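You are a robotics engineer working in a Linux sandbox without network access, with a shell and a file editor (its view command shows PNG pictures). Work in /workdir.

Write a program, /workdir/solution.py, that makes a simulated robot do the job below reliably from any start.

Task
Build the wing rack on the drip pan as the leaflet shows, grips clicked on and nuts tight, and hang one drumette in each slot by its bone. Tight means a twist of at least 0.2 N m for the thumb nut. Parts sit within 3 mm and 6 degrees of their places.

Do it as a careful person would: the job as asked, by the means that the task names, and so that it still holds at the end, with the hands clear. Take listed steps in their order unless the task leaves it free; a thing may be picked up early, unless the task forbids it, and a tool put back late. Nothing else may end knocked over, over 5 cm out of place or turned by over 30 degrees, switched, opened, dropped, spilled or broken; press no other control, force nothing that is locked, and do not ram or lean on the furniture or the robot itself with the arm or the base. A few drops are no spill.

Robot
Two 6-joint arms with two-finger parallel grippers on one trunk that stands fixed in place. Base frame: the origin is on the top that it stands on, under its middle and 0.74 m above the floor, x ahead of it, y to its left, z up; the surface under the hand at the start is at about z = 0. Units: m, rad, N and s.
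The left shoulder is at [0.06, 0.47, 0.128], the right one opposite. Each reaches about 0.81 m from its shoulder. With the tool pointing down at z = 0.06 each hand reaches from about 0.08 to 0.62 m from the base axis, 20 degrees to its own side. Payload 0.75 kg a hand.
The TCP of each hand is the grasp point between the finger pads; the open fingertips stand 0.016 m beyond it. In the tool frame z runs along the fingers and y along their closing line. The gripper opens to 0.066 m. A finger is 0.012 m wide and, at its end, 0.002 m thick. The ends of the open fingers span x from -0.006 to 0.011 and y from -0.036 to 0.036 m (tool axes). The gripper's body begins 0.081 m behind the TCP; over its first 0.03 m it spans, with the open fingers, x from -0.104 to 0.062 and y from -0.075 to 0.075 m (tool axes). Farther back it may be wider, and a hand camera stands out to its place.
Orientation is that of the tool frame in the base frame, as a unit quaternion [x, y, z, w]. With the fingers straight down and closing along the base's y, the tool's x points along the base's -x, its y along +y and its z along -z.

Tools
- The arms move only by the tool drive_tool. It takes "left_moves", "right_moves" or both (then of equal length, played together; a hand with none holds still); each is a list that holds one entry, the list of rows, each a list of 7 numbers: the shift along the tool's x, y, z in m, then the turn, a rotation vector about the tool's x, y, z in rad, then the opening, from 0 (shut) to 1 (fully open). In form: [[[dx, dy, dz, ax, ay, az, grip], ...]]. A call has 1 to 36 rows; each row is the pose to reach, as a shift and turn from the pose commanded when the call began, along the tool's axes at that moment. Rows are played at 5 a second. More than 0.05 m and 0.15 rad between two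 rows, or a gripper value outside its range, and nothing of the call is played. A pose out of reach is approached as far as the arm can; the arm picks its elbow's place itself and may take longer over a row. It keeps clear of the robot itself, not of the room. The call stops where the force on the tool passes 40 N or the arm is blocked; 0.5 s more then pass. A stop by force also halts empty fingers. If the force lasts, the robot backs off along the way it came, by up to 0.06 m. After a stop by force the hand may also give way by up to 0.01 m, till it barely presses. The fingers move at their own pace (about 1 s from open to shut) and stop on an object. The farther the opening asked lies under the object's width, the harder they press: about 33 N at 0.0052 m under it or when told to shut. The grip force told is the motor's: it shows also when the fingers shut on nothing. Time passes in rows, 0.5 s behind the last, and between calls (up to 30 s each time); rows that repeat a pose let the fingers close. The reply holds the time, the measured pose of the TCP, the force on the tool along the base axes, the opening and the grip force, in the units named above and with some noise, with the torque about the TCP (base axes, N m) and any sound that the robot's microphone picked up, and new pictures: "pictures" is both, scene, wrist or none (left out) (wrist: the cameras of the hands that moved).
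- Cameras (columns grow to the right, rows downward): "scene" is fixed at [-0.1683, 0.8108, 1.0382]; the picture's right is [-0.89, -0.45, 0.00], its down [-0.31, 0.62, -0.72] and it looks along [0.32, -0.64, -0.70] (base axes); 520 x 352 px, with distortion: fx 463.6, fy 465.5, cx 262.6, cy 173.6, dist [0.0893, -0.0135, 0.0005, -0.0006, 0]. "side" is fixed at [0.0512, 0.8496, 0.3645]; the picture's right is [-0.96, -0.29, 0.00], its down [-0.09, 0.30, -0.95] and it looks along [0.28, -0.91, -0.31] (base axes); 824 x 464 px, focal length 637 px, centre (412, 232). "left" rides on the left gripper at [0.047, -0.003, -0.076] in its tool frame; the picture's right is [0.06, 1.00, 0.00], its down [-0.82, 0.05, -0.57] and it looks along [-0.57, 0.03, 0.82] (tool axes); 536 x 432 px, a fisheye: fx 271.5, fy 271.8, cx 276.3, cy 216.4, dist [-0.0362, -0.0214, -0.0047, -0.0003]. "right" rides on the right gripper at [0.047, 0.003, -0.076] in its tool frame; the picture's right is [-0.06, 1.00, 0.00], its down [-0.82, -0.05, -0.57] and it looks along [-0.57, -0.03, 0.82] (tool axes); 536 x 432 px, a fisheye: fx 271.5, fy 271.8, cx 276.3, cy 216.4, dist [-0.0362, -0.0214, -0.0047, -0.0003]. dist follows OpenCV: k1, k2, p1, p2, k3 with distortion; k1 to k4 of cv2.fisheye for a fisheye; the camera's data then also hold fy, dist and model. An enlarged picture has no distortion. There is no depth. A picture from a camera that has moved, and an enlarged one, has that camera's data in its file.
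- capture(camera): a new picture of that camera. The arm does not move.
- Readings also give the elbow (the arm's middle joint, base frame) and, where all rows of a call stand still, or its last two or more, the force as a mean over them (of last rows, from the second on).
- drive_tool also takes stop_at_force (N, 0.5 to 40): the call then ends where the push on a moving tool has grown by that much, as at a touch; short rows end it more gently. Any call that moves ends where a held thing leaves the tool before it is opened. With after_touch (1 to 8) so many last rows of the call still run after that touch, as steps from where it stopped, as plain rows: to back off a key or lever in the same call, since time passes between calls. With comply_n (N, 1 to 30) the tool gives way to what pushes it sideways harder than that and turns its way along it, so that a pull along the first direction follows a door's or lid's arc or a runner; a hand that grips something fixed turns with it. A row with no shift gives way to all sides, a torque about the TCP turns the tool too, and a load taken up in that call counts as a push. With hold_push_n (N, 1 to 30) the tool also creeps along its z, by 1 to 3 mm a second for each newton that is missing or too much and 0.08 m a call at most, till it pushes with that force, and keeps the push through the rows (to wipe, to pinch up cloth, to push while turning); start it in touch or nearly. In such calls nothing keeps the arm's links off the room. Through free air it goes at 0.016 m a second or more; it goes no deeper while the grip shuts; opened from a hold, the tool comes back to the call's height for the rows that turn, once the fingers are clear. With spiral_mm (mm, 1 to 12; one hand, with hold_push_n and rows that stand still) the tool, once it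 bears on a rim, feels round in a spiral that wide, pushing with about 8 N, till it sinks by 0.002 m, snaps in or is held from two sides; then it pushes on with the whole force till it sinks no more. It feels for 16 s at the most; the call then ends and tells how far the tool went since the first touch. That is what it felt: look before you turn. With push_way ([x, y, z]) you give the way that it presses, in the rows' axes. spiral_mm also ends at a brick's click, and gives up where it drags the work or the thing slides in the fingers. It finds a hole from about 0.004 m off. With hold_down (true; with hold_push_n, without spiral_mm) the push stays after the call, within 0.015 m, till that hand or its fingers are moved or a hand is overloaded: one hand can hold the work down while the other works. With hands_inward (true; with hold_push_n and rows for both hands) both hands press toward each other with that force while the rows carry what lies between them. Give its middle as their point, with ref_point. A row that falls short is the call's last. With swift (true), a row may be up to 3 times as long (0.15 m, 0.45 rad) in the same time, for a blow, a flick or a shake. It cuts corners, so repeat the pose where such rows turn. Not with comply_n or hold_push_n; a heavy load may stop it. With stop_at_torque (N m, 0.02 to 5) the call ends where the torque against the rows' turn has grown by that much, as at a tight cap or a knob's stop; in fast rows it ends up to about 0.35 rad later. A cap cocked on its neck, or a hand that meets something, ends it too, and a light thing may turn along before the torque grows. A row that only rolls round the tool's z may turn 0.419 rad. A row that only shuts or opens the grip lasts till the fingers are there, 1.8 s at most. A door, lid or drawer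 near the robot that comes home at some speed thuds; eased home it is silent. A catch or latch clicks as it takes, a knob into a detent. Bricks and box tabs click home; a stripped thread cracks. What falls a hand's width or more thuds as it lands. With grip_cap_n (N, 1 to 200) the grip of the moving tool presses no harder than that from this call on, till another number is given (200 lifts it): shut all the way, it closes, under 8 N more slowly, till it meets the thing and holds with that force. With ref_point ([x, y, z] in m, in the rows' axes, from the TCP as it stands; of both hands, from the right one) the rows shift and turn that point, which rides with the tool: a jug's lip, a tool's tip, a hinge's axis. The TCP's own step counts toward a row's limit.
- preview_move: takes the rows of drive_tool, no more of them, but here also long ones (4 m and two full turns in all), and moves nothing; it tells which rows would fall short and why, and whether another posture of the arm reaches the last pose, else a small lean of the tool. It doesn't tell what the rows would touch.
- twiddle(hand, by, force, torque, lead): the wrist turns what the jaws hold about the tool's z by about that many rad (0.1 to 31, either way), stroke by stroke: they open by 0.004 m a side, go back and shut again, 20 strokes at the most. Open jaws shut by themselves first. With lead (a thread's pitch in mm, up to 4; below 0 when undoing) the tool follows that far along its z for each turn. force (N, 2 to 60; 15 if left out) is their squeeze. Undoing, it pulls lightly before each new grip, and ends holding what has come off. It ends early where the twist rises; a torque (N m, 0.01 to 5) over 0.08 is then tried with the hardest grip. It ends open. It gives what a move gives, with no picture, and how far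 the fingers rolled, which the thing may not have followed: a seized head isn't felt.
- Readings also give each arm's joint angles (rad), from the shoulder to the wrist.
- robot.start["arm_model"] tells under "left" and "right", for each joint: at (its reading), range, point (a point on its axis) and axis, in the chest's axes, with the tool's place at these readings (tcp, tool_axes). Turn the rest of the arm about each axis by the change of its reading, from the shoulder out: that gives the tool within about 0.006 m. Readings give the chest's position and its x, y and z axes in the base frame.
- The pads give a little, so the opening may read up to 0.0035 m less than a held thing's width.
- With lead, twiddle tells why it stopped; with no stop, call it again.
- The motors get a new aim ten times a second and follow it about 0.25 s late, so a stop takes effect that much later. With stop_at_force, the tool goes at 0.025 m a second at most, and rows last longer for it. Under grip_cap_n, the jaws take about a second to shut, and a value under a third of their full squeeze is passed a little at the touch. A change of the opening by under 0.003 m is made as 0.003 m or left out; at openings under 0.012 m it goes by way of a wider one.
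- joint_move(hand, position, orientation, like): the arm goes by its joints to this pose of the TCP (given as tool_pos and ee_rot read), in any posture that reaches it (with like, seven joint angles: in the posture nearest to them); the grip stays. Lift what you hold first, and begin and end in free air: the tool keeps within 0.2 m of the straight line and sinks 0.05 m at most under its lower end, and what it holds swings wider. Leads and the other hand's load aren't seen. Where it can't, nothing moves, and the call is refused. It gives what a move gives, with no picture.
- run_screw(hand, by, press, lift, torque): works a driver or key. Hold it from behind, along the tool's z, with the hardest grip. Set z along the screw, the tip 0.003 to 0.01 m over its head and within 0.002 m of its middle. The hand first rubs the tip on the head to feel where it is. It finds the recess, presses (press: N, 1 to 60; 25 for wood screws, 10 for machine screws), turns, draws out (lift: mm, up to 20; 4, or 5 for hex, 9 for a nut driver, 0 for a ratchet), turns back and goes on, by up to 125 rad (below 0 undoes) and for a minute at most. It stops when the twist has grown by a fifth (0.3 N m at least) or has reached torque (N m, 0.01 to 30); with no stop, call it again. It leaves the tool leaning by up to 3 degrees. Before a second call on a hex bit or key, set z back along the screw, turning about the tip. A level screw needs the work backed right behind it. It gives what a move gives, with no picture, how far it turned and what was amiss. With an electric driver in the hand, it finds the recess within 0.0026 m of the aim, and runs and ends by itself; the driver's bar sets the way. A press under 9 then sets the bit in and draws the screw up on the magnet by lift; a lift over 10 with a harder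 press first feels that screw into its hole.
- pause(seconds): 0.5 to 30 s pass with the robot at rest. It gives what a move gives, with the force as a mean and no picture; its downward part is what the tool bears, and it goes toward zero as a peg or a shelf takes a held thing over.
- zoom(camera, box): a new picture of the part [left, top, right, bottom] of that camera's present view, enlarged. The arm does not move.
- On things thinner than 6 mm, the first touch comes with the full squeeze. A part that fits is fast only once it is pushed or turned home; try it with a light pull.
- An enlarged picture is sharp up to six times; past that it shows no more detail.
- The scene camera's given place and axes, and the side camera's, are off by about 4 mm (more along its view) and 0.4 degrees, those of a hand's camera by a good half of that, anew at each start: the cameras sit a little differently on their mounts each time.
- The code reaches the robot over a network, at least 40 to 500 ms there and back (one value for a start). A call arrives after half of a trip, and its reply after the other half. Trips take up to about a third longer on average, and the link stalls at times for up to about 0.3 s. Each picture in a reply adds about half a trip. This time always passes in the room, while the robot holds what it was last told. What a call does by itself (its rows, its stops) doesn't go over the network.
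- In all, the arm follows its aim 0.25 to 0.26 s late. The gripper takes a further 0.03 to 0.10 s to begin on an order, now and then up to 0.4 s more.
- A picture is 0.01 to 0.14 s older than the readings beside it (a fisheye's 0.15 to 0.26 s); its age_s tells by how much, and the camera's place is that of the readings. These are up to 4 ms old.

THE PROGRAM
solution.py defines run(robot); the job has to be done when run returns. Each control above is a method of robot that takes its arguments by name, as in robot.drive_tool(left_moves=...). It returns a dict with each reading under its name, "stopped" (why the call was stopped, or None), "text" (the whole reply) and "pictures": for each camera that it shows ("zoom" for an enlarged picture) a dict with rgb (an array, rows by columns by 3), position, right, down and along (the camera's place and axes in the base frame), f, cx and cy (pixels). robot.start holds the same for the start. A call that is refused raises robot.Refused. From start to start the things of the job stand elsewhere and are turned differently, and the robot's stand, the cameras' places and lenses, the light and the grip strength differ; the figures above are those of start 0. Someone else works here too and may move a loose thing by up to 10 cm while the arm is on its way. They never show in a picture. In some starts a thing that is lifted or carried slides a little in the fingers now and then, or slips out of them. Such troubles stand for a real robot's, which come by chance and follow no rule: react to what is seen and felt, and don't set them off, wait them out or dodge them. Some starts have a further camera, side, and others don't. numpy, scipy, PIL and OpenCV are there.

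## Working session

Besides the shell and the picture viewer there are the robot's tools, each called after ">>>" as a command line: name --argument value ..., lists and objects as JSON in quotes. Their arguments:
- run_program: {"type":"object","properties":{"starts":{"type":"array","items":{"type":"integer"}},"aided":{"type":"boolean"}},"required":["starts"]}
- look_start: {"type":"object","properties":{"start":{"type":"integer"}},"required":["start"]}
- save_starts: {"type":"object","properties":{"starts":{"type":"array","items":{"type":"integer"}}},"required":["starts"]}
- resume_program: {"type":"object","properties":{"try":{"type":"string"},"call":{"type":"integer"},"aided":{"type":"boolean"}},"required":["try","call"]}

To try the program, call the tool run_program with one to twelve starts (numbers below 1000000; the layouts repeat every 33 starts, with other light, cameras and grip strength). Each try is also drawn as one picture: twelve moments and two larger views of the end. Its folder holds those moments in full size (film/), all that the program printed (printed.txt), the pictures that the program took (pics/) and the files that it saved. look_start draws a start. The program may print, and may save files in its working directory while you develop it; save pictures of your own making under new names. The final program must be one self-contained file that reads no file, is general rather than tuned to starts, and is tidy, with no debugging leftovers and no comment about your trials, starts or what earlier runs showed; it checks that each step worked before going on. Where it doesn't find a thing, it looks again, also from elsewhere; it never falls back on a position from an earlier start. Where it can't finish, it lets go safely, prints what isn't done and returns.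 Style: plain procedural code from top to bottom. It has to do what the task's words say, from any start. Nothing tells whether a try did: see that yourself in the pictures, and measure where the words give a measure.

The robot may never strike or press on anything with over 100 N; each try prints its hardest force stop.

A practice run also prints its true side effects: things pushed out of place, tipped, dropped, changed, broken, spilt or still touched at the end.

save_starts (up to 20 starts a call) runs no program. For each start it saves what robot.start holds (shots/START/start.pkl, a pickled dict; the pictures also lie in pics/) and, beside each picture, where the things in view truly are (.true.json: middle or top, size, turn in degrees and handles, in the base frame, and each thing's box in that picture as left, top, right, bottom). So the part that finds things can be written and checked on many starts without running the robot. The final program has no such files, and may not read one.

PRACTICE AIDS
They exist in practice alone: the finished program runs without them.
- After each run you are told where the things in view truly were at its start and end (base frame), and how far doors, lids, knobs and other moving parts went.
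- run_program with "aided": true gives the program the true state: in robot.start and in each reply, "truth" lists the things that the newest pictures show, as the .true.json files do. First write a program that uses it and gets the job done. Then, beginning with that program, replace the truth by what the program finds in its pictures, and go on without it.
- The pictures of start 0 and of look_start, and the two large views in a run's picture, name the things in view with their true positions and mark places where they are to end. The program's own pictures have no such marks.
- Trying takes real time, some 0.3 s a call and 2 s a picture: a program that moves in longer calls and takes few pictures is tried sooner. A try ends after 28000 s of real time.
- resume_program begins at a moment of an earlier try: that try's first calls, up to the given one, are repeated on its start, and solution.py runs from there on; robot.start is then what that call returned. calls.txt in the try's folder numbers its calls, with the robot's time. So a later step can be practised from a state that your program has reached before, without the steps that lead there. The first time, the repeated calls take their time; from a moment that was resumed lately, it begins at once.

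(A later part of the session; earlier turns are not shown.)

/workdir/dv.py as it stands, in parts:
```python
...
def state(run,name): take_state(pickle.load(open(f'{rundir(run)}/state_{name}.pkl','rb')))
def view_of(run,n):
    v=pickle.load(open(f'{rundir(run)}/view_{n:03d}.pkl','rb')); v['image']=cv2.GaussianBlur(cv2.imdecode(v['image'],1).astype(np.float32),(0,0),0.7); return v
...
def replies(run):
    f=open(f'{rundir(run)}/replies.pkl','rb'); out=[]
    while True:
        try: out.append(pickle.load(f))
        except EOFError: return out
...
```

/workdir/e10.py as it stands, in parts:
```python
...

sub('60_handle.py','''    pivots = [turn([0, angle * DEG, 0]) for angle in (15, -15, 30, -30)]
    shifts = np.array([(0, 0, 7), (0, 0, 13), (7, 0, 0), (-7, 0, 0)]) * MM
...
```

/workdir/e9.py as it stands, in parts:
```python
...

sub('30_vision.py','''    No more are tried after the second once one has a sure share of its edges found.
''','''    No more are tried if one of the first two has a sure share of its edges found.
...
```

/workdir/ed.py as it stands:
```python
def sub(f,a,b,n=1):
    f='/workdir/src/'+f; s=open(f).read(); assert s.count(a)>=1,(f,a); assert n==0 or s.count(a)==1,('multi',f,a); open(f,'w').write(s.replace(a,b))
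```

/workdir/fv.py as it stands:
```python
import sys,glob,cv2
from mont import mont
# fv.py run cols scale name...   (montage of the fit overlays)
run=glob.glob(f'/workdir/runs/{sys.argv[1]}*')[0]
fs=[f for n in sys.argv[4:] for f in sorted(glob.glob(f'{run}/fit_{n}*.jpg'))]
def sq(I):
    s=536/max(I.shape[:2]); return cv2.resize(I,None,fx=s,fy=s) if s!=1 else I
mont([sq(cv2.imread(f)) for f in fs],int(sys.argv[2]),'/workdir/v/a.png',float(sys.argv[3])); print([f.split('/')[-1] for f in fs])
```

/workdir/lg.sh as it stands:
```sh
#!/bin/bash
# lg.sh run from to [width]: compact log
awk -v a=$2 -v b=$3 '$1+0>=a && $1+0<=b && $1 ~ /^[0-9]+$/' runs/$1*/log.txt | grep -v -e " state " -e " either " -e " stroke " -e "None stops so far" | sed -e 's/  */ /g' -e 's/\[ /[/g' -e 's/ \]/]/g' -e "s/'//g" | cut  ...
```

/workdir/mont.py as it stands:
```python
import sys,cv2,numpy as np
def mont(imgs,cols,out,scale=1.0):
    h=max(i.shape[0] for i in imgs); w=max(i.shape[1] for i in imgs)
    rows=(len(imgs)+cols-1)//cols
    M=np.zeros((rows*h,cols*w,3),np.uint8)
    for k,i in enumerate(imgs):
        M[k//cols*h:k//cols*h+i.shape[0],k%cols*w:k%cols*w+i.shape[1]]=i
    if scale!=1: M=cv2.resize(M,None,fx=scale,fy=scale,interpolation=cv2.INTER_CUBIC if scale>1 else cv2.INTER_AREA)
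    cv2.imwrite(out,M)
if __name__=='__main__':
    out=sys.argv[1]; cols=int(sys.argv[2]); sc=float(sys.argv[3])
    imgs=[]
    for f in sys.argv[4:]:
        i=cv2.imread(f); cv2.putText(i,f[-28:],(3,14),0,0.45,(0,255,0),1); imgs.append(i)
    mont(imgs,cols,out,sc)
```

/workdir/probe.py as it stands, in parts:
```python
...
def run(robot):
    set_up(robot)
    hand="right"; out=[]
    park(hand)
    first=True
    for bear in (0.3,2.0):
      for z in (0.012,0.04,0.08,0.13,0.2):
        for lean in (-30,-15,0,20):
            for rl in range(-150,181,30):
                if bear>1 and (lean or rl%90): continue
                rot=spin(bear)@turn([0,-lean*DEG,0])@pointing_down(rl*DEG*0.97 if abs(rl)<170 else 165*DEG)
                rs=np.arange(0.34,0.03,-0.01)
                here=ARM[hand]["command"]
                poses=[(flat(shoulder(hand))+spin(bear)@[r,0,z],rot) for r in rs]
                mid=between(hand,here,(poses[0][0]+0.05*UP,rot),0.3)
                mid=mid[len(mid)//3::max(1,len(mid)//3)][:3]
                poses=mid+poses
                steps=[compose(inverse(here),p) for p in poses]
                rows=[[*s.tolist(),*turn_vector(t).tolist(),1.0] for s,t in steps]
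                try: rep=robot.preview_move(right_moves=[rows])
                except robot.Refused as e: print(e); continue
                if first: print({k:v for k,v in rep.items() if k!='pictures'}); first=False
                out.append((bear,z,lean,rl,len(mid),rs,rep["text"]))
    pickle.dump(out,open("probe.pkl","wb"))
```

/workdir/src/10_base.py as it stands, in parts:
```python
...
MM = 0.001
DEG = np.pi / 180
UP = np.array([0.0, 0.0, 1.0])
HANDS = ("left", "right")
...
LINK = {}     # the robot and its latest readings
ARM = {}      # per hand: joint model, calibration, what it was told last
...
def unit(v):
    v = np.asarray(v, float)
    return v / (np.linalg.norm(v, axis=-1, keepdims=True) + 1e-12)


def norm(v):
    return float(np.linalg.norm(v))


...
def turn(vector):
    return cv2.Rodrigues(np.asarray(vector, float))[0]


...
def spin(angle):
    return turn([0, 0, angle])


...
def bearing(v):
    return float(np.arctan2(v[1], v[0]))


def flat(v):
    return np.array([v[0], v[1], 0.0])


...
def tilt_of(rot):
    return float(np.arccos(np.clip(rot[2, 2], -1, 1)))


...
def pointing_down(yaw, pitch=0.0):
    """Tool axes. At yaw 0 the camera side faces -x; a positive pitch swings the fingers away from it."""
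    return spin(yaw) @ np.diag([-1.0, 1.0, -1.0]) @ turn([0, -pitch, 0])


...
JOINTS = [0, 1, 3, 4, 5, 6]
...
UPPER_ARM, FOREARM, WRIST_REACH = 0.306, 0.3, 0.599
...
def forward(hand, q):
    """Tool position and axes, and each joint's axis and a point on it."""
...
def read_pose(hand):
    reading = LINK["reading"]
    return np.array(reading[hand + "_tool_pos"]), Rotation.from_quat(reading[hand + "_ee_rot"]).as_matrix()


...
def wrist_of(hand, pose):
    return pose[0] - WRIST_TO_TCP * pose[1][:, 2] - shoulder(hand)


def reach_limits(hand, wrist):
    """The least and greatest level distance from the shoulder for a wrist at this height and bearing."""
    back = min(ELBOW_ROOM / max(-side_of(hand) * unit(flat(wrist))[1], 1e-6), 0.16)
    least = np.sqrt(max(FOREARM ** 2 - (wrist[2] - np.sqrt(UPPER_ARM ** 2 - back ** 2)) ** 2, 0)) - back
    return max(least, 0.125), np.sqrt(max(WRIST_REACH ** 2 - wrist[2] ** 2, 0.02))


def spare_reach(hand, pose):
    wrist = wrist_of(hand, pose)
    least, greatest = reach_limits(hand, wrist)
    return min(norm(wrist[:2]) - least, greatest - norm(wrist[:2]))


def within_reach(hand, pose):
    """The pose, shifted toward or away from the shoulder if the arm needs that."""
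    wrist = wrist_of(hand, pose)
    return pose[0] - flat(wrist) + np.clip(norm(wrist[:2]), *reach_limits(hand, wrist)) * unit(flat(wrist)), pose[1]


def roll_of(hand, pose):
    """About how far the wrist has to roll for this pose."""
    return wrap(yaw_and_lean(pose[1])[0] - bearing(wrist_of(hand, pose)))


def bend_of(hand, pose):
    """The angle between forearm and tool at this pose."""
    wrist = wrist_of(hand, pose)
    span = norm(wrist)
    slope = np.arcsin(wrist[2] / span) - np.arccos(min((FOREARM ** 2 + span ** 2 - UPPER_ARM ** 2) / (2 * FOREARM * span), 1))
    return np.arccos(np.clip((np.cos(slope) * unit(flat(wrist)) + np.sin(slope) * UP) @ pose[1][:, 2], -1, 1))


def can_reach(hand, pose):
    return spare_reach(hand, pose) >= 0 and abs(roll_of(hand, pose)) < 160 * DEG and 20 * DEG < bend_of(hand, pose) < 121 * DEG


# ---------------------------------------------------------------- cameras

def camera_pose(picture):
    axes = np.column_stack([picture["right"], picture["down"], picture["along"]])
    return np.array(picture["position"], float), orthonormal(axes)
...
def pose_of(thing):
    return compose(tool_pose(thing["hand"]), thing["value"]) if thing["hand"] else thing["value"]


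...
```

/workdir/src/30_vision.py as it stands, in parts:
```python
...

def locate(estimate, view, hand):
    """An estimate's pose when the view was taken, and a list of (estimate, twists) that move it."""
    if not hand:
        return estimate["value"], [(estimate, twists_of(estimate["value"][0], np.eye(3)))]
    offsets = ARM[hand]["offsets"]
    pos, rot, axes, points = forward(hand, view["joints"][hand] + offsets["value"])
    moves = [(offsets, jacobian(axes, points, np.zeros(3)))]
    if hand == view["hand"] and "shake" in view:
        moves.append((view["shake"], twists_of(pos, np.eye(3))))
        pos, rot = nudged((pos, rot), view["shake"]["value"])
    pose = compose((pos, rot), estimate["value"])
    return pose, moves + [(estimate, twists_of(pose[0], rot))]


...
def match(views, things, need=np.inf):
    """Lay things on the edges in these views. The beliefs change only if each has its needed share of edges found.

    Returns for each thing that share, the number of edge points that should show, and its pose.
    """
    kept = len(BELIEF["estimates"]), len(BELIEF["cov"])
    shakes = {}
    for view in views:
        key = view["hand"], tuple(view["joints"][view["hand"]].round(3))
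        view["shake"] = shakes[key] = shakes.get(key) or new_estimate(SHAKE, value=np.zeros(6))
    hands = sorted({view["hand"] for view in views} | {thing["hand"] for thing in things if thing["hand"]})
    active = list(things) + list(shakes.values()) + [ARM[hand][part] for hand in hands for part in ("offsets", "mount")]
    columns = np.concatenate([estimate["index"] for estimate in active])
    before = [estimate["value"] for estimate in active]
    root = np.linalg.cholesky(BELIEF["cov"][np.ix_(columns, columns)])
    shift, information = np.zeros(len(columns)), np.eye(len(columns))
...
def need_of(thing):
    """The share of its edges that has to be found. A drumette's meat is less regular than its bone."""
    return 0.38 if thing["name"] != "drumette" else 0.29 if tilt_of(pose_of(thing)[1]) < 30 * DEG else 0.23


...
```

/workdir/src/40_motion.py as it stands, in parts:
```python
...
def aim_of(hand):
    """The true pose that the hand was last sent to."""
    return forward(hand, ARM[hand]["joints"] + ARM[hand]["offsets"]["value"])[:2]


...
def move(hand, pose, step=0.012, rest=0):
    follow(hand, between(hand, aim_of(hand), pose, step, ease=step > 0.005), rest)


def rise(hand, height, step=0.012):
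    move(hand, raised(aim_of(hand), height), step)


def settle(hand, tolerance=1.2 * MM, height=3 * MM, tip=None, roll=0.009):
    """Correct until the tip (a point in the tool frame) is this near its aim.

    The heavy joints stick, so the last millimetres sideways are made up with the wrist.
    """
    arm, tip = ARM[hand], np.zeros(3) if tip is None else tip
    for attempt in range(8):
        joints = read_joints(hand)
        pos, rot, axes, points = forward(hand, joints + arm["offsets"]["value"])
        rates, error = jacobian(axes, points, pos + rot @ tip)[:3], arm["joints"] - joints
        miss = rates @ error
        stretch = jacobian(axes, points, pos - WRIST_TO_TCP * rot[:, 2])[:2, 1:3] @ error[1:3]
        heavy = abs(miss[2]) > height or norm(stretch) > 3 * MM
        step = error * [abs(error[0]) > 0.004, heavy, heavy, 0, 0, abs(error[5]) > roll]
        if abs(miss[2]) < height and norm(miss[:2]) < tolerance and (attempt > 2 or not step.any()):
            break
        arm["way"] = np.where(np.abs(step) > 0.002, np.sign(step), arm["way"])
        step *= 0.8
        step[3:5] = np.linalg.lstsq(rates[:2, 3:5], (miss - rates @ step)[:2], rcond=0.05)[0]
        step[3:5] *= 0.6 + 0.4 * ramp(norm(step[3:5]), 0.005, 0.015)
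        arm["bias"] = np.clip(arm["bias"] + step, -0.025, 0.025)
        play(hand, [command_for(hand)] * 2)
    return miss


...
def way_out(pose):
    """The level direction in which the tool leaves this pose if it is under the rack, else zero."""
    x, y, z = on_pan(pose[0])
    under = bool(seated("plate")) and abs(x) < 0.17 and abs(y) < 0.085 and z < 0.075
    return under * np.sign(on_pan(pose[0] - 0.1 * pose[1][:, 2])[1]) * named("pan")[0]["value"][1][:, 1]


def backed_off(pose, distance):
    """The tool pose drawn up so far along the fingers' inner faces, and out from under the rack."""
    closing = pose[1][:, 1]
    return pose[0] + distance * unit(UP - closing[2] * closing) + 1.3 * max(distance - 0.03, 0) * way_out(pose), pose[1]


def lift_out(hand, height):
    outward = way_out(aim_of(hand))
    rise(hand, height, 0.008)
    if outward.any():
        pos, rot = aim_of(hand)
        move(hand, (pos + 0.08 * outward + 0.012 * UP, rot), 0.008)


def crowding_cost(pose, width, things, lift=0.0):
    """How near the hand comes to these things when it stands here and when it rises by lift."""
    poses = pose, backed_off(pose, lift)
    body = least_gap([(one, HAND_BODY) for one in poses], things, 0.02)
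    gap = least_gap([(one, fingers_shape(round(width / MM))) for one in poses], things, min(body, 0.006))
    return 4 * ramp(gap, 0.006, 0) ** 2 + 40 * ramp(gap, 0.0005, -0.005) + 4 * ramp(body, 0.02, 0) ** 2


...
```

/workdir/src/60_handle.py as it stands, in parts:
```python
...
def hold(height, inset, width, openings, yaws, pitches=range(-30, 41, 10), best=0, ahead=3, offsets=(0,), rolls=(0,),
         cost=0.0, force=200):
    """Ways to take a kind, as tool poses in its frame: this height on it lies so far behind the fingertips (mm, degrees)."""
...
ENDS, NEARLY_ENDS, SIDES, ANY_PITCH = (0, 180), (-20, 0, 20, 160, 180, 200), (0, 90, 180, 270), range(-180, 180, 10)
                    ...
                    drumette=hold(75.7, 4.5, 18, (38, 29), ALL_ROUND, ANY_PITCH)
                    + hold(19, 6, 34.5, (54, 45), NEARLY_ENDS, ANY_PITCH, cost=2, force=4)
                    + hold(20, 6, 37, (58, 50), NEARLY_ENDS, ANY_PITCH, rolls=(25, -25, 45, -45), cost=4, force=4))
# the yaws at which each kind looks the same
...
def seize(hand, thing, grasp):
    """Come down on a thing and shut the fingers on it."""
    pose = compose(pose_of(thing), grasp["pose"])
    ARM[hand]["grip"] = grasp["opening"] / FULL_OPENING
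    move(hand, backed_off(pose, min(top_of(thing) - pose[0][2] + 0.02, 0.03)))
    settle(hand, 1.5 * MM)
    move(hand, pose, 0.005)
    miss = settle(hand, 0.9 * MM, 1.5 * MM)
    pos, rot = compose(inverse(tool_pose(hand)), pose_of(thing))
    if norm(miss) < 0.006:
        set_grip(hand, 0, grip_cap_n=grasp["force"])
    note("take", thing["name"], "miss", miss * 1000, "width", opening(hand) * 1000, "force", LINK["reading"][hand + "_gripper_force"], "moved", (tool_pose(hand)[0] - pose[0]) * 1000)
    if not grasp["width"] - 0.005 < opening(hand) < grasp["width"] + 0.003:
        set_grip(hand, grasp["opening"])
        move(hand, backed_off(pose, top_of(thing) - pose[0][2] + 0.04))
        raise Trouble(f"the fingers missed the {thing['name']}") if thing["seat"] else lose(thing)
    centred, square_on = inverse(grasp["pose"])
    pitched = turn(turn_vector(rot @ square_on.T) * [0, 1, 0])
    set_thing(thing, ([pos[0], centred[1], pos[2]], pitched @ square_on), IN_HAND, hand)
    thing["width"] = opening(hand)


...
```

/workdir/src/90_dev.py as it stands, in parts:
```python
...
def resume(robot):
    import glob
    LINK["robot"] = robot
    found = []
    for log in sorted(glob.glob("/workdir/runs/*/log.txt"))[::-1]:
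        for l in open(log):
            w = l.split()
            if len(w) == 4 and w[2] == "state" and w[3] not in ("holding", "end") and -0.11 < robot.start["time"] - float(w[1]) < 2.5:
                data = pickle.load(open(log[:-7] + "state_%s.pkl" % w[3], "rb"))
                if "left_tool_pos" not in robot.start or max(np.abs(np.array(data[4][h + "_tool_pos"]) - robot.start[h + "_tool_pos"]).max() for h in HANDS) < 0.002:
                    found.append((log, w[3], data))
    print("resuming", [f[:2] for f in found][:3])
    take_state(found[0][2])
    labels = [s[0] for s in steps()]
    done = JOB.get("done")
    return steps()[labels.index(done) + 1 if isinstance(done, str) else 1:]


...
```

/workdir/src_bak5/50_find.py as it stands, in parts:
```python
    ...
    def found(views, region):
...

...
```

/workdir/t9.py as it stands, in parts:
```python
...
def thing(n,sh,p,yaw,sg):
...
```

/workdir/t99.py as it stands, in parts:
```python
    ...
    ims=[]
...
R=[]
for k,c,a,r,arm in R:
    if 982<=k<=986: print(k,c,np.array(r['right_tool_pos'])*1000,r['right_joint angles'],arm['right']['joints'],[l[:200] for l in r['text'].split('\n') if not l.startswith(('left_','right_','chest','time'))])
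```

View /workdir/v/a.png

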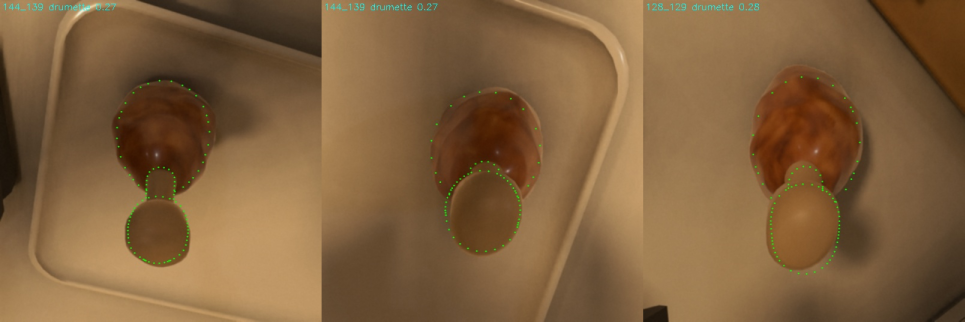

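```bash
cd /workdir; cat > /tmp/p.py <<'EOF'
from ed import sub
sub('30_vision.py', '''    """The share of its edges that has to be found. A drumette's meat is less regular than its bone."""
    return 0.38 if thing["name"] != "drumette" else 0.29 if tilt_of(pose_of(thing)[1]) < 30 * DEG else 0.23''', '''    return 0.3 if thing["name"] == "drumette" else 0.38''')
sub('30_vision.py', '''def locate(estimate''', '''def coarse(view):
    """An enlarged view with fewer pixels, for a shape that is less exact than the picture."""
    lens, scale = view["lens"], 500 / view["lens"]["f"]
    if scale > 0.95:
        return view
    image = cv2.resize(view["image"], None, fx=scale, fy=scale, interpolation=cv2.INTER_AREA)
    centre = {key: (lens[key] + 0.5) * scale - 0.5 for key in ("cx", "cy")}
    return dict(view, lens=dict(centre, f=500), image=cv2.GaussianBlur(image, (0, 0), 0.5))


def locate(estimate''')
sub('30_vision.py', '''    shakes = {}
''', '''    views, shakes = [coarse(view) if things[0]["name"] == "drumette" else view for view in views], {}
''')
sub('40_motion.py', '''abs(y) < 0.085 and z < 0.075''', '''abs(y) < 0.085 and z < 0.105''')
sub('40_motion.py', '''    closing = pose[1][:, 1]
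    return pose[0] + distance * unit(UP - closing[2] * closing) + 1.3 * max(distance - 0.03, 0) * way_out(pose), pose[1]
''', '''    closing, over_rim = pose[1][:, 1], np.clip(pose[0][2] + distance - 0.045, 0, distance)
    return pose[0] + distance * unit(UP - closing[2] * closing) + over_rim * way_out(pose), pose[1]
''')
sub('40_motion.py', '''    outward = way_out(aim_of(hand))
    rise(hand, height, 0.008)
    if outward.any():
        pos, rot = aim_of(hand)
        move(hand, (pos + 0.08 * outward + 0.012 * UP, rot), 0.008)
''', '''    """Lift what the hand holds, and draw it out from under the rack."""
    pose, outward = aim_of(hand), way_out(aim_of(hand))
    if not outward.any():
        return rise(hand, height, 0.008)
    pos, rot = backed_off(pose, height)
    move(hand, (pos, rot), 0.006)
    move(hand, (pos + 0.07 * outward + 0.015 * UP, rot), 0.008)
''')
sub('40_motion.py', '''    poses = pose, backed_off(pose, lift)
''', '''    poses = [backed_off(pose, share * lift) for share in ((0, 0.5, 1, 1.5, 2) if way_out(pose).any() else (0, 1))]
''')
sub('40_motion.py', '''        if abs(miss[2]) < height and norm(miss[:2]) < tolerance and (attempt > 2 or not step.any()):
            break
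''', '''        if miss[2] < -0.011 or abs(miss[2]) < height and norm(miss[:2]) < tolerance and (attempt > 2 or not step.any()):
            break
''')
sub('40_motion.py', '''    """Correct until the tip (a point in the tool frame) is this near its aim.
''', '''    """Correct until the tip (a point in the tool frame) is this near its aim, unless it rests on something.
''')
sub('60_handle.py', '''    settle(hand, 1.5 * MM)
    move(hand, pose, 0.005)
    miss = settle(hand, 0.9 * MM, 1.5 * MM)
''', '''    miss = settle(hand, 1.5 * MM)
    if miss[2] > -0.011:
        move(hand, pose, 0.005)
        miss = settle(hand, 0.9 * MM, 1.5 * MM)
''')
EOF
PYTHONPATH=. python /tmp/p.py; python t99.py | cut -c1-200 | grep -v sighting; python - <<'EOF'
from dv import *
v=view_of('042_start235',143); print(v['lens'],v['image'].shape)
EOF
./lg.sh 042_start233 931 1075 200 | grep -v -e best -e sighting | cut -c1-170 | head -50
```

```text
 888 1473.2 best drumette 14 of 33 first 0.18 -10 top [(14, 0.41, 20), (15, 0.41, 20), (1, 0.4, 19)]
inspect True [ 288.44 -247.94   17.47] [-0.02 -0.82  0.57] [np.True_, np.True_]
 533  965.2 best drumette 30 of 33 first 0.28 5 top [(30, 0.43, 17), (29, 0.4, 13), (0, 0.28, 5)]
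inspect True [190.72  57.98  25.12] [ 0.28 -0.96 -0.1 ] [np.True_, np.True_]
 444  811.1 best drumette 30 of 33 first 0.19 -9 top [(30, 0.43, 21), (29, 0.42, 20), (31, 0.26, -3)]
inspect True [345.24 114.67  28.56] [-0.   -0.98 -0.18] [np.True_, np.True_]
 705 1269.7 best drumette 22 of 33 first 0.18 -11 top [(22, 0.41, 17), (13, 0.3, 3), (14, 0.28, -1)]
inspect True [336.11 -20.99  29.3 ] [-0.16  0.97 -0.17] [np.True_, np.True_]
{'f': 911.3, 'cx': 286.3, 'cy': 475.6} (536, 536, 3)
 931 1751.4 DROP drumette [372.2 -396.8 107.2] on pan [120. -440.6 85.1]
 933 1754.1 TROUBLE injected drop
 945 1773.0 fit 214_206 drumette 0.33 d[0.6 -1. 2.3] r[3.6 1.8 0.2] 
 945 1773.0 inspected drumette True [385. -408.9 36.2] lean [103.8 -4.9 0.] low 8.58
 945 1773.0 plan drumette right cost 8.12 open 38.00 width 18.00 tool [0.3 5.6 -8.3] [8.4 4.3 -3.4] from [385. -408.9 36.2] to (spot, array([455., -280., 0.]))
 947 1790.7 fit 215_207 drumette 0.49 d[-1.7 -0.5 0.7] r[0.1 -0. 2.1] 
 951 1798.0 take drumette miss [-0.1 -0.6 -0.9] width 16.20 force 33.30 moved [0. 0.7 0.7]
 952 1800.0 put away drumette 5.62 [445.7 -284.8 81.6] tool [8.3 4.3 -3.5]
 955 1811.4 fit 216_208 drumette 0.42 d[0.5 0.9 -0.2] r[-0. 0.3 0.3] 
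 955 1811.4 put away drumette 5.65 [445.8 -285.2 81.9] tool [8.4 4.3 -3.4]
 962 1821.2 low -0.08 [-0.6, -0.5, 5.2]
 965 1825.5 plan drumette right cost 0.14 open 38.00 width 18.00 tool [1.7 0.1 -9.9] [0. 1.3 -9.9] from [454.3 -278.8 0.1] to [-63. -29.7 45.7]
 967 1829.0 fit 217_209 drumette 0.49 d[-0.1 1.9 2.7] r[-0.4 0.1 1.5] 
 971 1835.7 take drumette miss [-0.3 0. -1.2] width 16.40 force 33.60 moved [-0.2 0.4 0.3]
 973 1841.3 * drive_tool None right hand out of reach, approached as far as the arm can: row 15 (row 15: joint 4 at its end (1 is at the shoulder); short by 0.024 m and 0
 974 1842.2 TROUBLE the right hand did not get to where it was sent
 976 1845.7 put away drumette 6.07 [456.6 -68.3 82.8] tool [1.2 1.2 -9.9]
 977 1847.7 * drive_tool None right hand out of reach, approached as far as the arm can: row 6 (row 6: joint 4, 6 at its end (1 is at the shoulder); short by 0.024 m and 
 978 1848.7 TROUBLE the right hand did not get to where it was sent
 980 1852.2 put away drumette 6.07 [456.6 -68.3 82.8] tool [1.2 1.2 -9.9]
 981 1854.0 * drive_tool None right hand out of reach, approached as far as the arm can: row 5 (row 5: joint 4, 6 at its end (1 is at the shoulder); short by 0.01 m and 0
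 982 1854.0 fit 218_210 drumette 0.54 d[-1.5 -0.4 0.5] r[0.5 -0.9 -0.2] 
 982 1854.0 put away drumette 6.06 [456.7 -68.7 83.] tool [1. 1.2 -9.9]
 994 1869.4 low 20.60 [-0.7, 0.3, -0.6]
 997 1873.6 * drive_tool None right hand out of reach, approached as far as the arm can: row 6 (row 6: joint 4, 6 at its end (1 is at the shoulder); short by 0.003 m and 
 997 1873.6 plan drumette right cost 0.20 open 38.00 width 18.00 tool [2.3 0.1 -9.7] [0. 1.3 -9.9] from [459.2 -79. 21.3] to [-63. -29.7 45.7]
 999 1876.1 fit 219_211 drumette 0.21 d[0. 0. 0.] r[0. 0. 0.] REJECTED
 999 1876.1 TROUBLE a drumette is not where it was
1007 1891.6 * drive_tool None right hand out of reach, approached as far as the arm can: row 3 (row 3: joint 4, 6 at its end (1 is at the shoulder); short by 0.007 m and 
1008 1892.5 TROUBLE the right hand did not get to where it was sent
1008 1892.5 FAILED right drumette 5
1010 1896.0 * drive_tool None right hand out of reach, approached as far as the arm can: row 5 (row 5: joint 4 at its end (1 is at the shoulder); short by 0.02 m and 0.05
1011 1897.0 TROUBLE the right hand did not get to where it was sent
1014 1902.0 * drive_tool None right hand out of reach, approached as far as the arm can: row 4 (row 4: joint 4 at its end (1 is at the shoulder); short by 0.036 m and 0.0
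1015 1902.9 TROUBLE the right hand did not get to where it was sent
1018 1907.5 * drive_tool None right hand out of reach, approached as far as the arm can: row 2 (row 2: joint 4 at its end (1 is at the shoulder); short by 0.013 m and 0.0
1019 1908.5 TROUBLE the right hand did not get to where it was sent
1021 1911.9 STEP right drumette 6
1022 1913.9 * drive_tool None right hand out of reach, approached as far as the arm can: row 6 (row 6: joint 4 at its end (1 is at the shoulder); short by 0.02 m and 0.07
1023 1914.9 TROUBLE the right hand did not get to where it was sent
1025 1918.0 * drive_tool None right hand out of reach, approached as far as the arm can: row 3 (row 3: joint 4 at its end (1 is at the shoulder); short by 0.011 m and 0.0
1026 1918.9 TROUBLE the right hand did not get to where it was sent
1028 1922.0 * drive_tool None right hand out of reach, approached as far as the arm can: row 3 (row 3: joint 4, 6 at its end (1 is at the shoulder); short by 0.007 m and 
1034 1932.6 * drive_tool None right hand out of reach, approached as far as the arm can: row 3 (row 3: joint 4, 6 at its end (1 is at the shoulder); short by 0.007 m and 
1035 1933.5 TROUBLE the right hand did not get to where it was sent
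1037 1936.6 * drive_tool None right hand out of reach, approached as far as the arm can: row 2 (row 2: joint 4, 6 at its end (1 is at the shoulder); short by 0.01 m and 0
1043 1947.0 * drive_tool None right hand out of reach, approached as far as the arm can: row 3 (row 3: joint 4, 6 at its end (1 is at the shoulder); short by 0.008 m and 
1044 1947.9 TROUBLE the right hand did not get to where it was sent
1046 1951.0 * drive_tool None right hand out of reach, approached as far as the arm can: row 3 (row 3: joint 4, 6 at its end (1 is at the shoulder); short by 0.018 m and 
1052 1961.1 * drive_tool None right hand out of reach, approached as far as the arm can: row 3 (row 3: joint 4, 6 at its end (1 is at the shoulder); short by 0.008 m and 
```

```bash
cd /workdir; python - <<'EOF'
from dv import *
state('042_start233','end'); print(ARM['right']['model']['range'])
for k,c,a,r,arm in replies('042_start233'):
    if (951<=k<=978) and 'left_tool_pos' in r and (c!='drive_tool' or len(a.get('right_moves',[[]])[0])>2):
        LINK['reading']=r
        print(k,c[:5],len(a.get('right_moves',[[]])[0]),np.array(r['right_joint angles'])[JOINTS],arm['right']['joints'],read_pose('right')[1][:,2].round(1))
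EOF
grep -c "out of reach" runs/04[12]*/log.txt; grep -h "out of reach" runs/041*/log.txt | cut -c1-220
```

```text
[[-3.05 -1.82  0.03 -3.05 -1.83 -3.05]
 [ 3.05  1.22  3.11  3.05  2.2   3.05]]
952 drive 6 [-0.39  0.21  2.07  0.58  1.22  0.91] [-0.39  0.21  2.07  0.58  1.22  0.92] [-0.   0.6 -0.8]
953 drive 36 [ 0.34 -0.09  2.48  2.7   0.43 -2.55] [ 0.43  0.07  2.5   3.04  0.68 -3.05] [ 0.8  0.5 -0.4]
954 drive 10 [ 0.43  0.07  2.5   3.04  0.69 -3.05] [ 0.43  0.07  2.5   3.04  0.68 -3.05] [ 0.8  0.4 -0.3]
956 drive 5 [ 0.43  0.08  2.5   3.04  0.69 -3.05] [ 0.43  0.07  2.51  3.04  0.69 -3.05] [ 0.8  0.5 -0.3]
957 drive 5 [ 0.43  0.13  2.51  3.04  0.76 -3.05] [ 0.43  0.13  2.51  3.05  0.76 -3.06] [ 0.8  0.5 -0.3]
965 drive 6 [ 0.44 -0.03  2.48  3.06  0.58 -3.05] [ 0.43 -0.03  2.48  3.03  0.57 -3.04] [ 0.8  0.4 -0.3]
966 drive 13 [ 0.48  0.21  1.63  3.05 -1.12 -2.53] [ 0.48  0.21  1.62  3.05 -1.12 -2.53] [ 0.2  0.  -1. ]
968 drive 5 [ 0.49  0.24  1.67  3.04 -1.04 -2.54] [ 0.49  0.24  1.67  3.04 -1.05 -2.54] [ 0.2  0.  -1. ]
970 drive 5 [ 0.49  0.27  1.71  3.04 -0.99 -2.54] [ 0.49  0.27  1.71  3.04 -0.98 -2.54] [ 0.2  0.  -1. ]
972 drive 5 [ 0.49  0.24  1.67  3.04 -1.05 -2.54] [ 0.49  0.24  1.67  3.04 -1.05 -2.55] [ 0.2  0.  -1. ]
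973 drive 25 [ 0.95  0.11  1.54  3.06 -1.35 -2.96] [ 1.27  0.25  1.34  3.16 -1.38 -3.4 ] [ 0.1  0.1 -1. ]
974 joint 0 [ 0.95  0.11  1.54  3.06 -1.35 -2.96] [ 0.95  0.11  1.54  3.06 -1.35 -2.96] [ 0.1  0.1 -1. ]
975 pause 0 [ 0.95  0.11  1.54  3.06 -1.35 -2.96] [ 0.95  0.11  1.54  3.06 -1.35 -2.96] [ 0.1  0.1 -1. ]
976 drive 5 [ 0.95  0.11  1.48  3.06 -1.42 -2.96] [ 0.95  0.11  1.48  3.06 -1.42 -2.96] [ 0.1  0.1 -1. ]
977 drive 17 [ 0.85  0.48  0.99  3.06 -1.49 -3.06] [ 0.8   0.67  0.99  3.13 -1.27 -3.12] [ 0.2  0.1 -1. ]
978 joint 0 [ 0.85  0.48  0.99  3.06 -1.49 -3.06] [ 0.85  0.48  0.99  3.06 -1.49 -3.06] [ 0.2  0.1 -1. ]
runs/041_start194/log.txt:0
runs/041_start195/log.txt:0
runs/041_start196/log.txt:0
runs/041_start197/log.txt:0
runs/041_start219/log.txt:0
runs/041_start220/log.txt:0
runs/041_start221/log.txt:0
runs/041_start223/log.txt:0
runs/041_start224/log.txt:0
runs/041_start226/log.txt:0
runs/042_start231/log.txt:0
runs/042_start232/log.txt:2
runs/042_start233/log.txt:21
runs/042_start234/log.txt:1
runs/042_start235/log.txt:1
runs/042_start236/log.txt:0
runs/042_start237/log.txt:8
runs/042_start238/log.txt:0
runs/042_start239/log.txt:3
```

```bash
cd /workdir; cat > /tmp/p.py <<'EOF'
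from ed import sub
sub('10_base.py', '''def bend_of(hand, pose):
    """The angle between forearm and tool at this pose."""
    wrist = wrist_of(hand, pose)
    span = norm(wrist)
    slope = np.arcsin(wrist[2] / span) - np.arccos(min((FOREARM ** 2 + span ** 2 - UPPER_ARM ** 2) / (2 * FOREARM * span), 1))
    return np.arccos(np.clip((np.cos(slope) * unit(flat(wrist)) + np.sin(slope) * UP) @ pose[1][:, 2], -1, 1))


def can_reach(hand, pose):
    return spare_reach(hand, pose) >= 0 and abs(roll_of(hand, pose)) < 160 * DEG and 20 * DEG < bend_of(hand, pose) < 121 * DEG
''', '''def bend_of(hand, pose):
    """How much the tool points along the forearm at this pose, and how much below it."""
    wrist = wrist_of(hand, pose)
    span = norm(wrist)
    slope = np.arcsin(wrist[2] / span) - np.arccos(min((FOREARM ** 2 + span ** 2 - UPPER_ARM ** 2) / (2 * FOREARM * span), 1))
    _, along, above = pose[1][:, 2] @ spin(bearing(wrist) - np.pi / 2) @ turn([slope, 0, 0])
    return along, -above


def can_reach(hand, pose):
    """A wrist that is bent upward or nearly straight would flip over on its way."""
    if spare_reach(hand, pose) < 0 or abs(roll_of(hand, pose)) > 160 * DEG:
        return False
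    along, below = bend_of(hand, pose)
    return -0.515 < along < 0.94 and below > 0.2
''')
EOF
PYTHONPATH=. python /tmp/p.py; cat > t104.py <<'EOF'
from dv import *
for b in ('041','042'):
  E=[]
  for run in [r for r in sorted(os.listdir('runs')) if r[:3]==b]:
    state(run,'end')
    for k,c,a,r,arm in replies(run):
        for h in HANDS:
            if h+'_moves' in a:
                q=arm[h]['joints']; p=forward(h,q)[:2]; E.append([*bend_of(h,p),np.cos(q[4]),np.sin(q[4])*np.cos(q[3]),q[3],q[5],roll_of(h,p)])
  E=np.array(E); print(b,len(E),'err',np.abs(E[:,:2]-E[:,2:4]).max(0),'below',np.percentile(E[:,1],[0,0.1,1,10]),'q4',np.percentile(abs(E[:,4]),[99,99.9,100]),'q6 vs roll',np.percentile(np.abs(np.abs(E[:,5])-np.abs(E[:,6])),[50,99,99.9,100]))
EOF
python t104.py; grep -h "out of reach" runs/042_start23{2,4,5,7,9}/log.txt | sed -e 's/  */ /g' -e 's/out of reach, approached as far as the arm can//' | cut -c1-190
```

```text
041 6950 err [0. 0.] below [0.43 0.43 0.65 0.82] q4 [0.4  0.66 0.68] q6 vs roll [0.01 0.18 0.27 0.33]
042 7039 err [0. 0.] below [-0.7  -0.68  0.07  0.72] q4 [2.29 3.13 3.56] q6 vs roll [0.01 1.94 3.07 3.16]
 895 2000.3 * drive_tool None right hand : row 25 (row 25: joint 5 at its end (1 is at the shoulder); short by 0.004 m and 0.052 rad) | stops so far: 2, the hardest at 54 N
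 899 2005.6 * drive_tool None right hand : row 2 (row 2: joint 5 at its end (1 is at the shoulder); short by 0.008 m and 0.017 rad) | stops so far: 2, the hardest at 54 N
 812 1765.1 * drive_tool None right hand : row 22 (row 22: joint 5 at its end (1 is at the shoulder); short by 0.006 m and 0.035 rad)
 827 1593.4 * drive_tool None right hand : row 8 (row 8: joint 5 at its end (1 is at the shoulder); short by 0.01 m and 0.017 rad) | stops so far: 1, the hardest at 53 N
 201 430.1 * drive_tool None left hand : row 9 (row 9: joint 5 at its end (1 is at the shoulder); short by 0.015 m and 0.017 rad)
 218 456.2 * drive_tool None right hand : row 8 (row 8: joint 5 at its end (1 is at the shoulder); short by 0.008 m and 0.017 rad)
 336 718.9 * drive_tool None right hand : row 3 (row 3: joint 5 at its end (1 is at the shoulder); short by 0.006 m and 0.0 rad)
 340 723.6 * drive_tool None right hand : row 1 (row 1: joint 5 at its end (1 is at the shoulder); short by 0.01 m and 0.0 rad)
 344 728.3 * drive_tool None right hand : row 1 (row 1: joint 5 at its end (1 is at the shoulder); short by 0.008 m and 0.0 rad)
 348 733.0 * drive_tool None right hand : row 1 (row 1: joint 5 at its end (1 is at the shoulder); short by 0.007 m and 0.0 rad)
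 352 737.8 * drive_tool None right hand : row 2 (row 2: joint 5 at its end (1 is at the shoulder); short by 0.006 m and 0.0 rad)
 356 743.1 * drive_tool None right hand : row 3 (row 3: joint 5 at its end (1 is at the shoulder); short by 0.003 m and 0.0 rad)
 272 630.6 * drive_tool None right hand : row 15 (row 15: joint 5 at its end (1 is at the shoulder); short by 0.003 m and 0.0 rad)
 568 1403.8 * drive_tool None left hand : row 10 (row 10: joint 5 at its end (1 is at the shoulder); short by 0.004 m and 0.0 rad)
 669 1707.5 * drive_tool None left hand : row 10 (row 10: joint 5 at its end (1 is at the shoulder); short by 0.005 m and 0.0 rad)
```

```bash
cd /workdir; ./lg.sh 042_start232 453 564 200 | grep -v -e best -e sighting | cut -c1-150 | head -34; echo;  ./lg.sh 042_start232 875 935 200 | grep -v -e best -e sighting | cut -c1-170 | head -16; echo; ./lg.sh 042_start234 777 850 200 | grep -v -e best -e sighting -e " fit " | cut -c1-190 | head -9
```

```text
 453 895.9 DROP drumette [358.8 16.7 57.] on pan [105.2 59.8 56.4]
 455 898.6 TROUBLE injected drop
 467 920.3 fit 097_99 drumette 0.41 d[0.1 -0.4 -0.3] r[1.8 2.5 0.3] 
 467 920.3 inspected drumette True [346.6 8.1 23.6] lean [59.5 -72. 0.] low 4.98
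 467 920.3 plan drumette left cost 17.97 open 58.00 width 37.00 tool [-2.6 -7.2 -6.4] [4.9 -5.9 -6.4] from [346.6 8.1 23.6] to (spot, array([76.2, -19
 469 952.8 fit 098_100 drumette 0.45 d[1. 4.3 1.] r[0. -0.1 0.5] 
 473 960.9 take drumette miss [-0.5 -0.1 -0.1] width 41.60 force 6.30 moved [-1.1 0.4 -1.7]
 475 964.4 TROUBLE a drumette is not where it was
 490 1006.4 fit 104_101 drumette 0.23 d[-0.4 -1.8 -0.7] r[6.6 -0.1 -1.7] 
 490 1006.4 inspected drumette False [300.7 46.4 19.8] lean [-0.6 -96.2 0.] low 0.35
 504 1045.4 fit 110_102 drumette 0.41 d[-0.1 0.2 0.] r[4.4 4. 0.3] 
 504 1045.4 inspected drumette True [345.6 8.7 23.6] lean [60. -70.6 0.] low 5.24
 504 1045.4 plan drumette left cost 18.60 open 58.00 width 37.00 tool [-0.4 -7.4 -6.7] [4.1 6.2 -6.7] from [345.6 8.7 23.6] to (spot, array([117.4, 28
 506 1076.4 fit 111_103 drumette 0.45 d[2. 2.4 0.5] r[-0. 0.1 -1.2] 
 512 1086.5 take drumette miss [0.3 -0.5 1.2] width 42.10 force 8.20 moved [-0. -0. 0.2]
 514 1090.0 TROUBLE a drumette is not where it was
 528 1128.8 fit 117_104 drumette 0.24 d[-4.8 -0.9 -0.3] r[-0. 2.1 -3.6] 
 528 1128.8 inspected drumette True [267.7 -175.6 25.1] lean [-94.4 -17.6 0.] low 5.67
 528 1128.8 plan drumette left cost 0.96 open 38.00 width 18.00 tool [0.8 -1.5 -9.9] [0.9 -1.5 -9.8] from [263.1 299.6 4.3] to [105. 29.7 45.7]
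 531 1138.6 fit 118_105 drumette 0.42 d[0.4 0.6 0.9] r[0.2 -0.3 -8.] 
 534 1144.2 take drumette miss [-0.1 -0.2 0.5] width 16.40 force 33.30 moved [-0.3 -0.3 -1.4]
 538 1151.1 fit 120_106 plate 0.56 d[0. 0.2 0.7] r[0.1 0. 0.2] 
 538 1151.1 fit 120_107 drumette 0.45 d[1.1 0.4 -0.6] r[0. 1. -0.1] plate 0.56 d[-0.1 -0.3 0.6] r[0.1 0. -0.2] 
 543 1158.9 fit 122_108 plate 0.61 d[-0.1 0.2 0.6] r[0.2 0.2 -0.1] 
 543 1158.9 fit 122_109 drumette 0.56 d[-0. -1. -0.1] r[0.8 -0.1 -0.2] plate 0.61 d[-0. 0. 0.6] r[0.2 0.1 -0.] 
 543 1158.9 hang in [-1.2 -0.3 11.3] [-2.5, 5.8, -1.7]
 544 1161.3 hang down [0.6 -0.6 8.5] room -5.12 [0.8, -0.5, 0.9]
 548 1166.4 fit 123_110 plate 0.62 d[-0.1 0. 0.1] r[-0. 0.1 0.3] 
 549 1166.4 fit 124_111 drumette 0.48 d[2.7 0.3 -1.1] r[0.3 -1.4 -1.7] plate 0.57 d[0.1 0. 0.3] r[0.1 0.1 -0.2] 
 549 1166.4 seated drumette [2.7 0.4 -1.3] lean [0.3 -1.4 -1.7]
 549 1166.4 STEP left drumette 2
 549 1166.4 plan drumette left cost 0.26 open 38.00 width 18.00 tool [1.4 -1. -9.9] [0.9 -1.5 -9.8] from [390.6 330. 4.3] to [63. 29.7 45.7]
 551 1171.3 fit 125_112 drumette 0.46 d[-0.6 1.1 2.6] r[0.1 -0.2 18.9] 
 562 1186.6 take drumette miss [0.4 -0.4 1.8] width 16.30 force 33.00 moved [-0.6 0.1 1.4]

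 876 1939.1 * drive_tool stopped in row 4 (right hand): the held thing left the tool; the commanded pose is now the measured one stops so far: 2, the hardest at 54 N | st
 876 1939.1 TROUBLE the right hand was stopped: stopped in row 4 (right hand): the held thing left the tool; the commanded pose is now the measured one
 888 1963.3 fit 208_171 drumette 0.43 d[0.5 0.7 -1.3] r[0. -0.1 3.1] 
 888 1963.3 inspected drumette True [317.1 -98.3 4.8] lean [0. -0.1 0.] low 4.75
 888 1963.3 plan drumette right cost 6.81 open 38.00 width 18.00 tool [-0.6 6.4 -7.7] [-5.2 -3.7 -7.7] from [317.1 -98.3 4.8] to (spot, array([320., -325., 0.]))
 890 1986.5 fit 209_172 drumette 0.59 d[0.8 0.4 0.5] r[0.3 -0.6 0.3] 
 893 1992.1 take drumette miss [-0.5 -0.1 -0.9] width 16.20 force 33.40 moved [-0.8 -0.1 -0.6]
 894 1993.9 put away drumette 3.39 [327.9 -319.4 83.5] tool [-5.2 -3.7 -7.7]
 895 2000.3 * drive_tool None right hand out of reach, approached as far as the arm can: row 25 (row 25: joint 5 at its end (1 is at the shoulder); short by 0.004 m and 0
 897 2002.7 TROUBLE the right hand did not get to where it was sent
 899 2005.6 * drive_tool None right hand out of reach, approached as far as the arm can: row 2 (row 2: joint 5 at its end (1 is at the shoulder); short by 0.008 m and 0.0
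 899 2005.6 put away drumette 7.15 [328.6 -320.6 83.5] tool [-5.7 -2.9 -7.7]
 901 2008.6 fit 210_173 drumette 0.54 d[0.1 0.5 -0.1] r[-0.5 0.1 0.] 
 901 2008.6 put away drumette 6.97 [329. -319.8 85.8] tool [-5.2 -2.9 -8.]
 913 2024.3 low 0.27 [0.4, -0.6, 21.3]
 916 2028.7 plan drumette right cost 0.24 open 38.00 width 18.00 tool [0.1 0.1 -10.] [0.1 -0.4 -10.] from [322.9 -322. 0.4] to [63. -29.7 45.7]

 777 1660.9 DROP drumette [261.8 -23.1 120.4] on pan [21.9 -83.7 115.5]
 779 1665.2 TROUBLE injected drop
 791 1691.6 inspected drumette True [270.4 2.2 26.8] lean [-97.7 18.6 0.] low 5.23
 791 1691.6 plan drumette right cost 17.46 open 54.00 width 34.50 tool [-0.9 6.9 -7.2] [-6.9 -0.9 -7.2] from [270.4 2.2 26.8] to (spot, array([477.3, -419.2, 21.6]))
 809 1753.2 take drumette miss [0. -0.4 0.5] width 35.20 force 4.80 moved [0.4 0.1 -1.6]
 811 1759.0 put away drumette 3.29 [463.2 -413.7 27.] tool [-6.8 -0.9 -7.2]
 812 1765.1 * drive_tool None right hand out of reach, approached as far as the arm can: row 22 (row 22: joint 5 at its end (1 is at the shoulder); short by 0.006 m and 0.035 rad)
 814 1768.8 TROUBLE the right hand did not get to where it was sent
 816 1772.8 put away drumette 20.00 [440.3 -234.8 62.3] tool [-0. 0. -10.]
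```

```bash
cd /workdir; cat > /tmp/p.py <<'EOF'
from ed import sub
sub('60_handle.py', '''                    + hold(19, 6, 34.5, (54, 45), NEARLY_ENDS, ANY_PITCH, cost=2, force=4)
                    + hold(20, 6, 37, (58, 50), NEARLY_ENDS, ANY_PITCH, rolls=(25, -25, 45, -45), cost=4, force=4))''', '''                    + hold(19, 6, 34.5, (54, 45), NEARLY_ENDS, ANY_PITCH, cost=2, force=3)
                    + hold(20, 6, 37, (56, 48), NEARLY_ENDS, ANY_PITCH, rolls=(25, -25), cost=3, force=3)
                    + hold(20, 6, 41, (58, 52), NEARLY_ENDS, ANY_PITCH, rolls=(45, -45), cost=4, force=3))''')
sub('10_base.py', '''    """The pose, shifted toward or away from the shoulder if the arm needs that."""
    wrist = wrist_of(hand, pose)
    return pose[0] - flat(wrist) + np.clip(norm(wrist[:2]), *reach_limits(hand, wrist)) * unit(flat(wrist)), pose[1]
''', '''    """The pose, shifted toward or away from the shoulder and with its fingers swung outward, if the arm needs that."""
    wrist = wrist_of(hand, pose)
    ahead = unit(flat(wrist))
    pos = pose[0] - flat(wrist) + np.clip(norm(wrist[:2]), *reach_limits(hand, wrist)) * ahead
    excess = max(-0.545 - bend_of(hand, (pos, pose[1]))[0], 0)
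    return pos, turn(excess * np.cross(ahead, UP)) @ pose[1]
''')
EOF
PYTHONPATH=. python /tmp/p.py; python - <<'EOF'
from dv import *
state('042_start233','end')
for p in ([.45,-.41,.15],[.45,-.41,.25],[.6,-.41,.3]):
  for pitch in (0,-20,-45,-60):
    pose=np.array(p),pointing_down(0,pitch*DEG); w=within_reach('right',pose); print(pitch,np.arccos(bend_of('right',pose)[0])/DEG,np.arccos(bend_of('right',w)[0])/DEG,w[0],w[1][:,2])
EOF
./lg.sh 042_start237 144 357 200 | grep -v -e best -e sighting -e "out of reach"| cut -c1-150 | tail -26; python fv.py 042_start232 4 0.6 117_104 104_101
```

```text
0 77.1964462204686 77.19644622040448 [ 0.45 -0.41  0.15] [ 0.  0. -1.]
-20 100.80059548094022 100.80059548082704 [ 0.45 -0.41  0.15] [-0.34  0.   -0.94]
-45 128.76390212169034 123.67060803397598 [ 0.45 -0.41  0.15] [-0.65  0.01 -0.76]
-60 144.4550230226069 128.2542222852035 [ 0.45 -0.41  0.15] [-0.7   0.02 -0.71]
0 96.03322377072165 96.0332237706557 [ 0.45 -0.41  0.25] [ 0.  0. -1.]
-20 120.10754988012243 120.107549879979 [ 0.45 -0.41  0.25] [-0.34  0.   -0.94]
-45 150.27635627401295 127.63906524732049 [ 0.45 -0.41  0.25] [-0.45  0.03 -0.89]
-60 169.81019975047448 137.44334699993 [ 0.44 -0.41  0.25] [-0.6   0.03 -0.8 ]
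0 124.39848535632 119.58730017575877 [ 0.53 -0.42  0.3 ] [ 0.  0. -1.]
-20 140.359699513528 119.953997253477 [ 0.47 -0.42  0.3 ] [-0.15  0.02 -0.99]
-45 159.2125517928456 132.0908678941367 [ 0.43 -0.43  0.3 ] [-0.4   0.03 -0.92]
-60 169.8372198305823 143.8431789963854 [ 0.42 -0.43  0.3 ] [-0.58  0.02 -0.81]
 250 575.8 fit 087_72 cup 0.60 d[0. 0.1 -0.] r[1. -0.7 -3.5] 
 250 575.8 inspected cup True [226.1 -85.5 32.4] lean [91.4 136.8 -0.] low -0.58
 250 575.8 plan cup right cost 5.00 open 62.00 width 45.00 tool [-4.7 3.1 -8.2] [-3.2 5.6 -7.7] from [226.1 -85.5 32.4] to (spot, array([260.2, 101.7,
 252 585.7 fit 088_73 cup 0.60 d[-0.1 -0.3 -0.2] r[0.1 0.2 -2.6] 
 270 605.1 take cup miss [-5.4 -4.1 5.7] width 61.80 force 0.10 moved [5.5 4.1 -5.6]
 272 607.8 TROUBLE a cup is not where it was
 281 626.9 fit 092_74 cup 0.60 d[-0. 0. 0.] r[-1.5 1.3 3.3] 
 281 626.9 inspected cup True [223.6 -76.8 31.7] lean [110.8 124.8 -0.] low -0.63
 281 626.9 plan cup right cost 5.23 open 62.00 width 45.00 tool [-4.5 4. -8.] [-6.4 0. -7.7] from [223.6 -76.8 31.7] to (spot, array([469.5, -415. , 2
 283 641.5 fit 093_75 cup 0.45 d[-0.5 -0.7 0.3] r[0.6 0.7 -2.9] 
 301 660.7 take cup miss [-5.2 -3.1 5.2] width 63.40 force 4.30 moved [5.3 3.2 -4.9]
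 303 663.4 TROUBLE a cup is not where it was
 312 681.8 fit 097_76 cup 0.45 d[-0. 0.1 -0.1] r[-6.1 -5.7 -0.2] 
 312 681.8 inspected cup True [186.7 -75. 23.] lean [-67.3 59. 0.] low 0.51
 312 681.8 plan cup right cost 6.63 open 62.00 width 45.00 tool [-4.2 -4.8 -7.7] [1.1 5.6 -8.2] from [186.7 -75. 23.] to (spot, array([252.3, 110.6, 9
 314 694.1 fit 098_77 cup 0.55 d[-0.3 -0.2 0.1] r[-0.3 0.3 -0.2] 
 332 713.4 take cup miss [-3.8 -6.8 2.5] width 62.00 force 0.00 moved [4. 7. -2.2]
 334 716.1 TROUBLE a cup is not where it was
 334 716.1 FAILED steam cup
 337 719.7 TROUBLE the right hand did not get to where it was sent
 341 724.4 TROUBLE the right hand did not get to where it was sent
 345 729.0 TROUBLE the right hand did not get to where it was sent
 349 733.7 TROUBLE the right hand did not get to where it was sent
 353 738.6 TROUBLE the right hand did not get to where it was sent
 357 743.9 TROUBLE the right hand did not get to where it was sent
 357 743.9 end real 1052.48 cpu 164.79 rss 346
['fit_117_104_116.jpg', 'fit_117_104_117.jpg', 'fit_104_101_103.jpg', 'fit_104_101_104.jpg']
```

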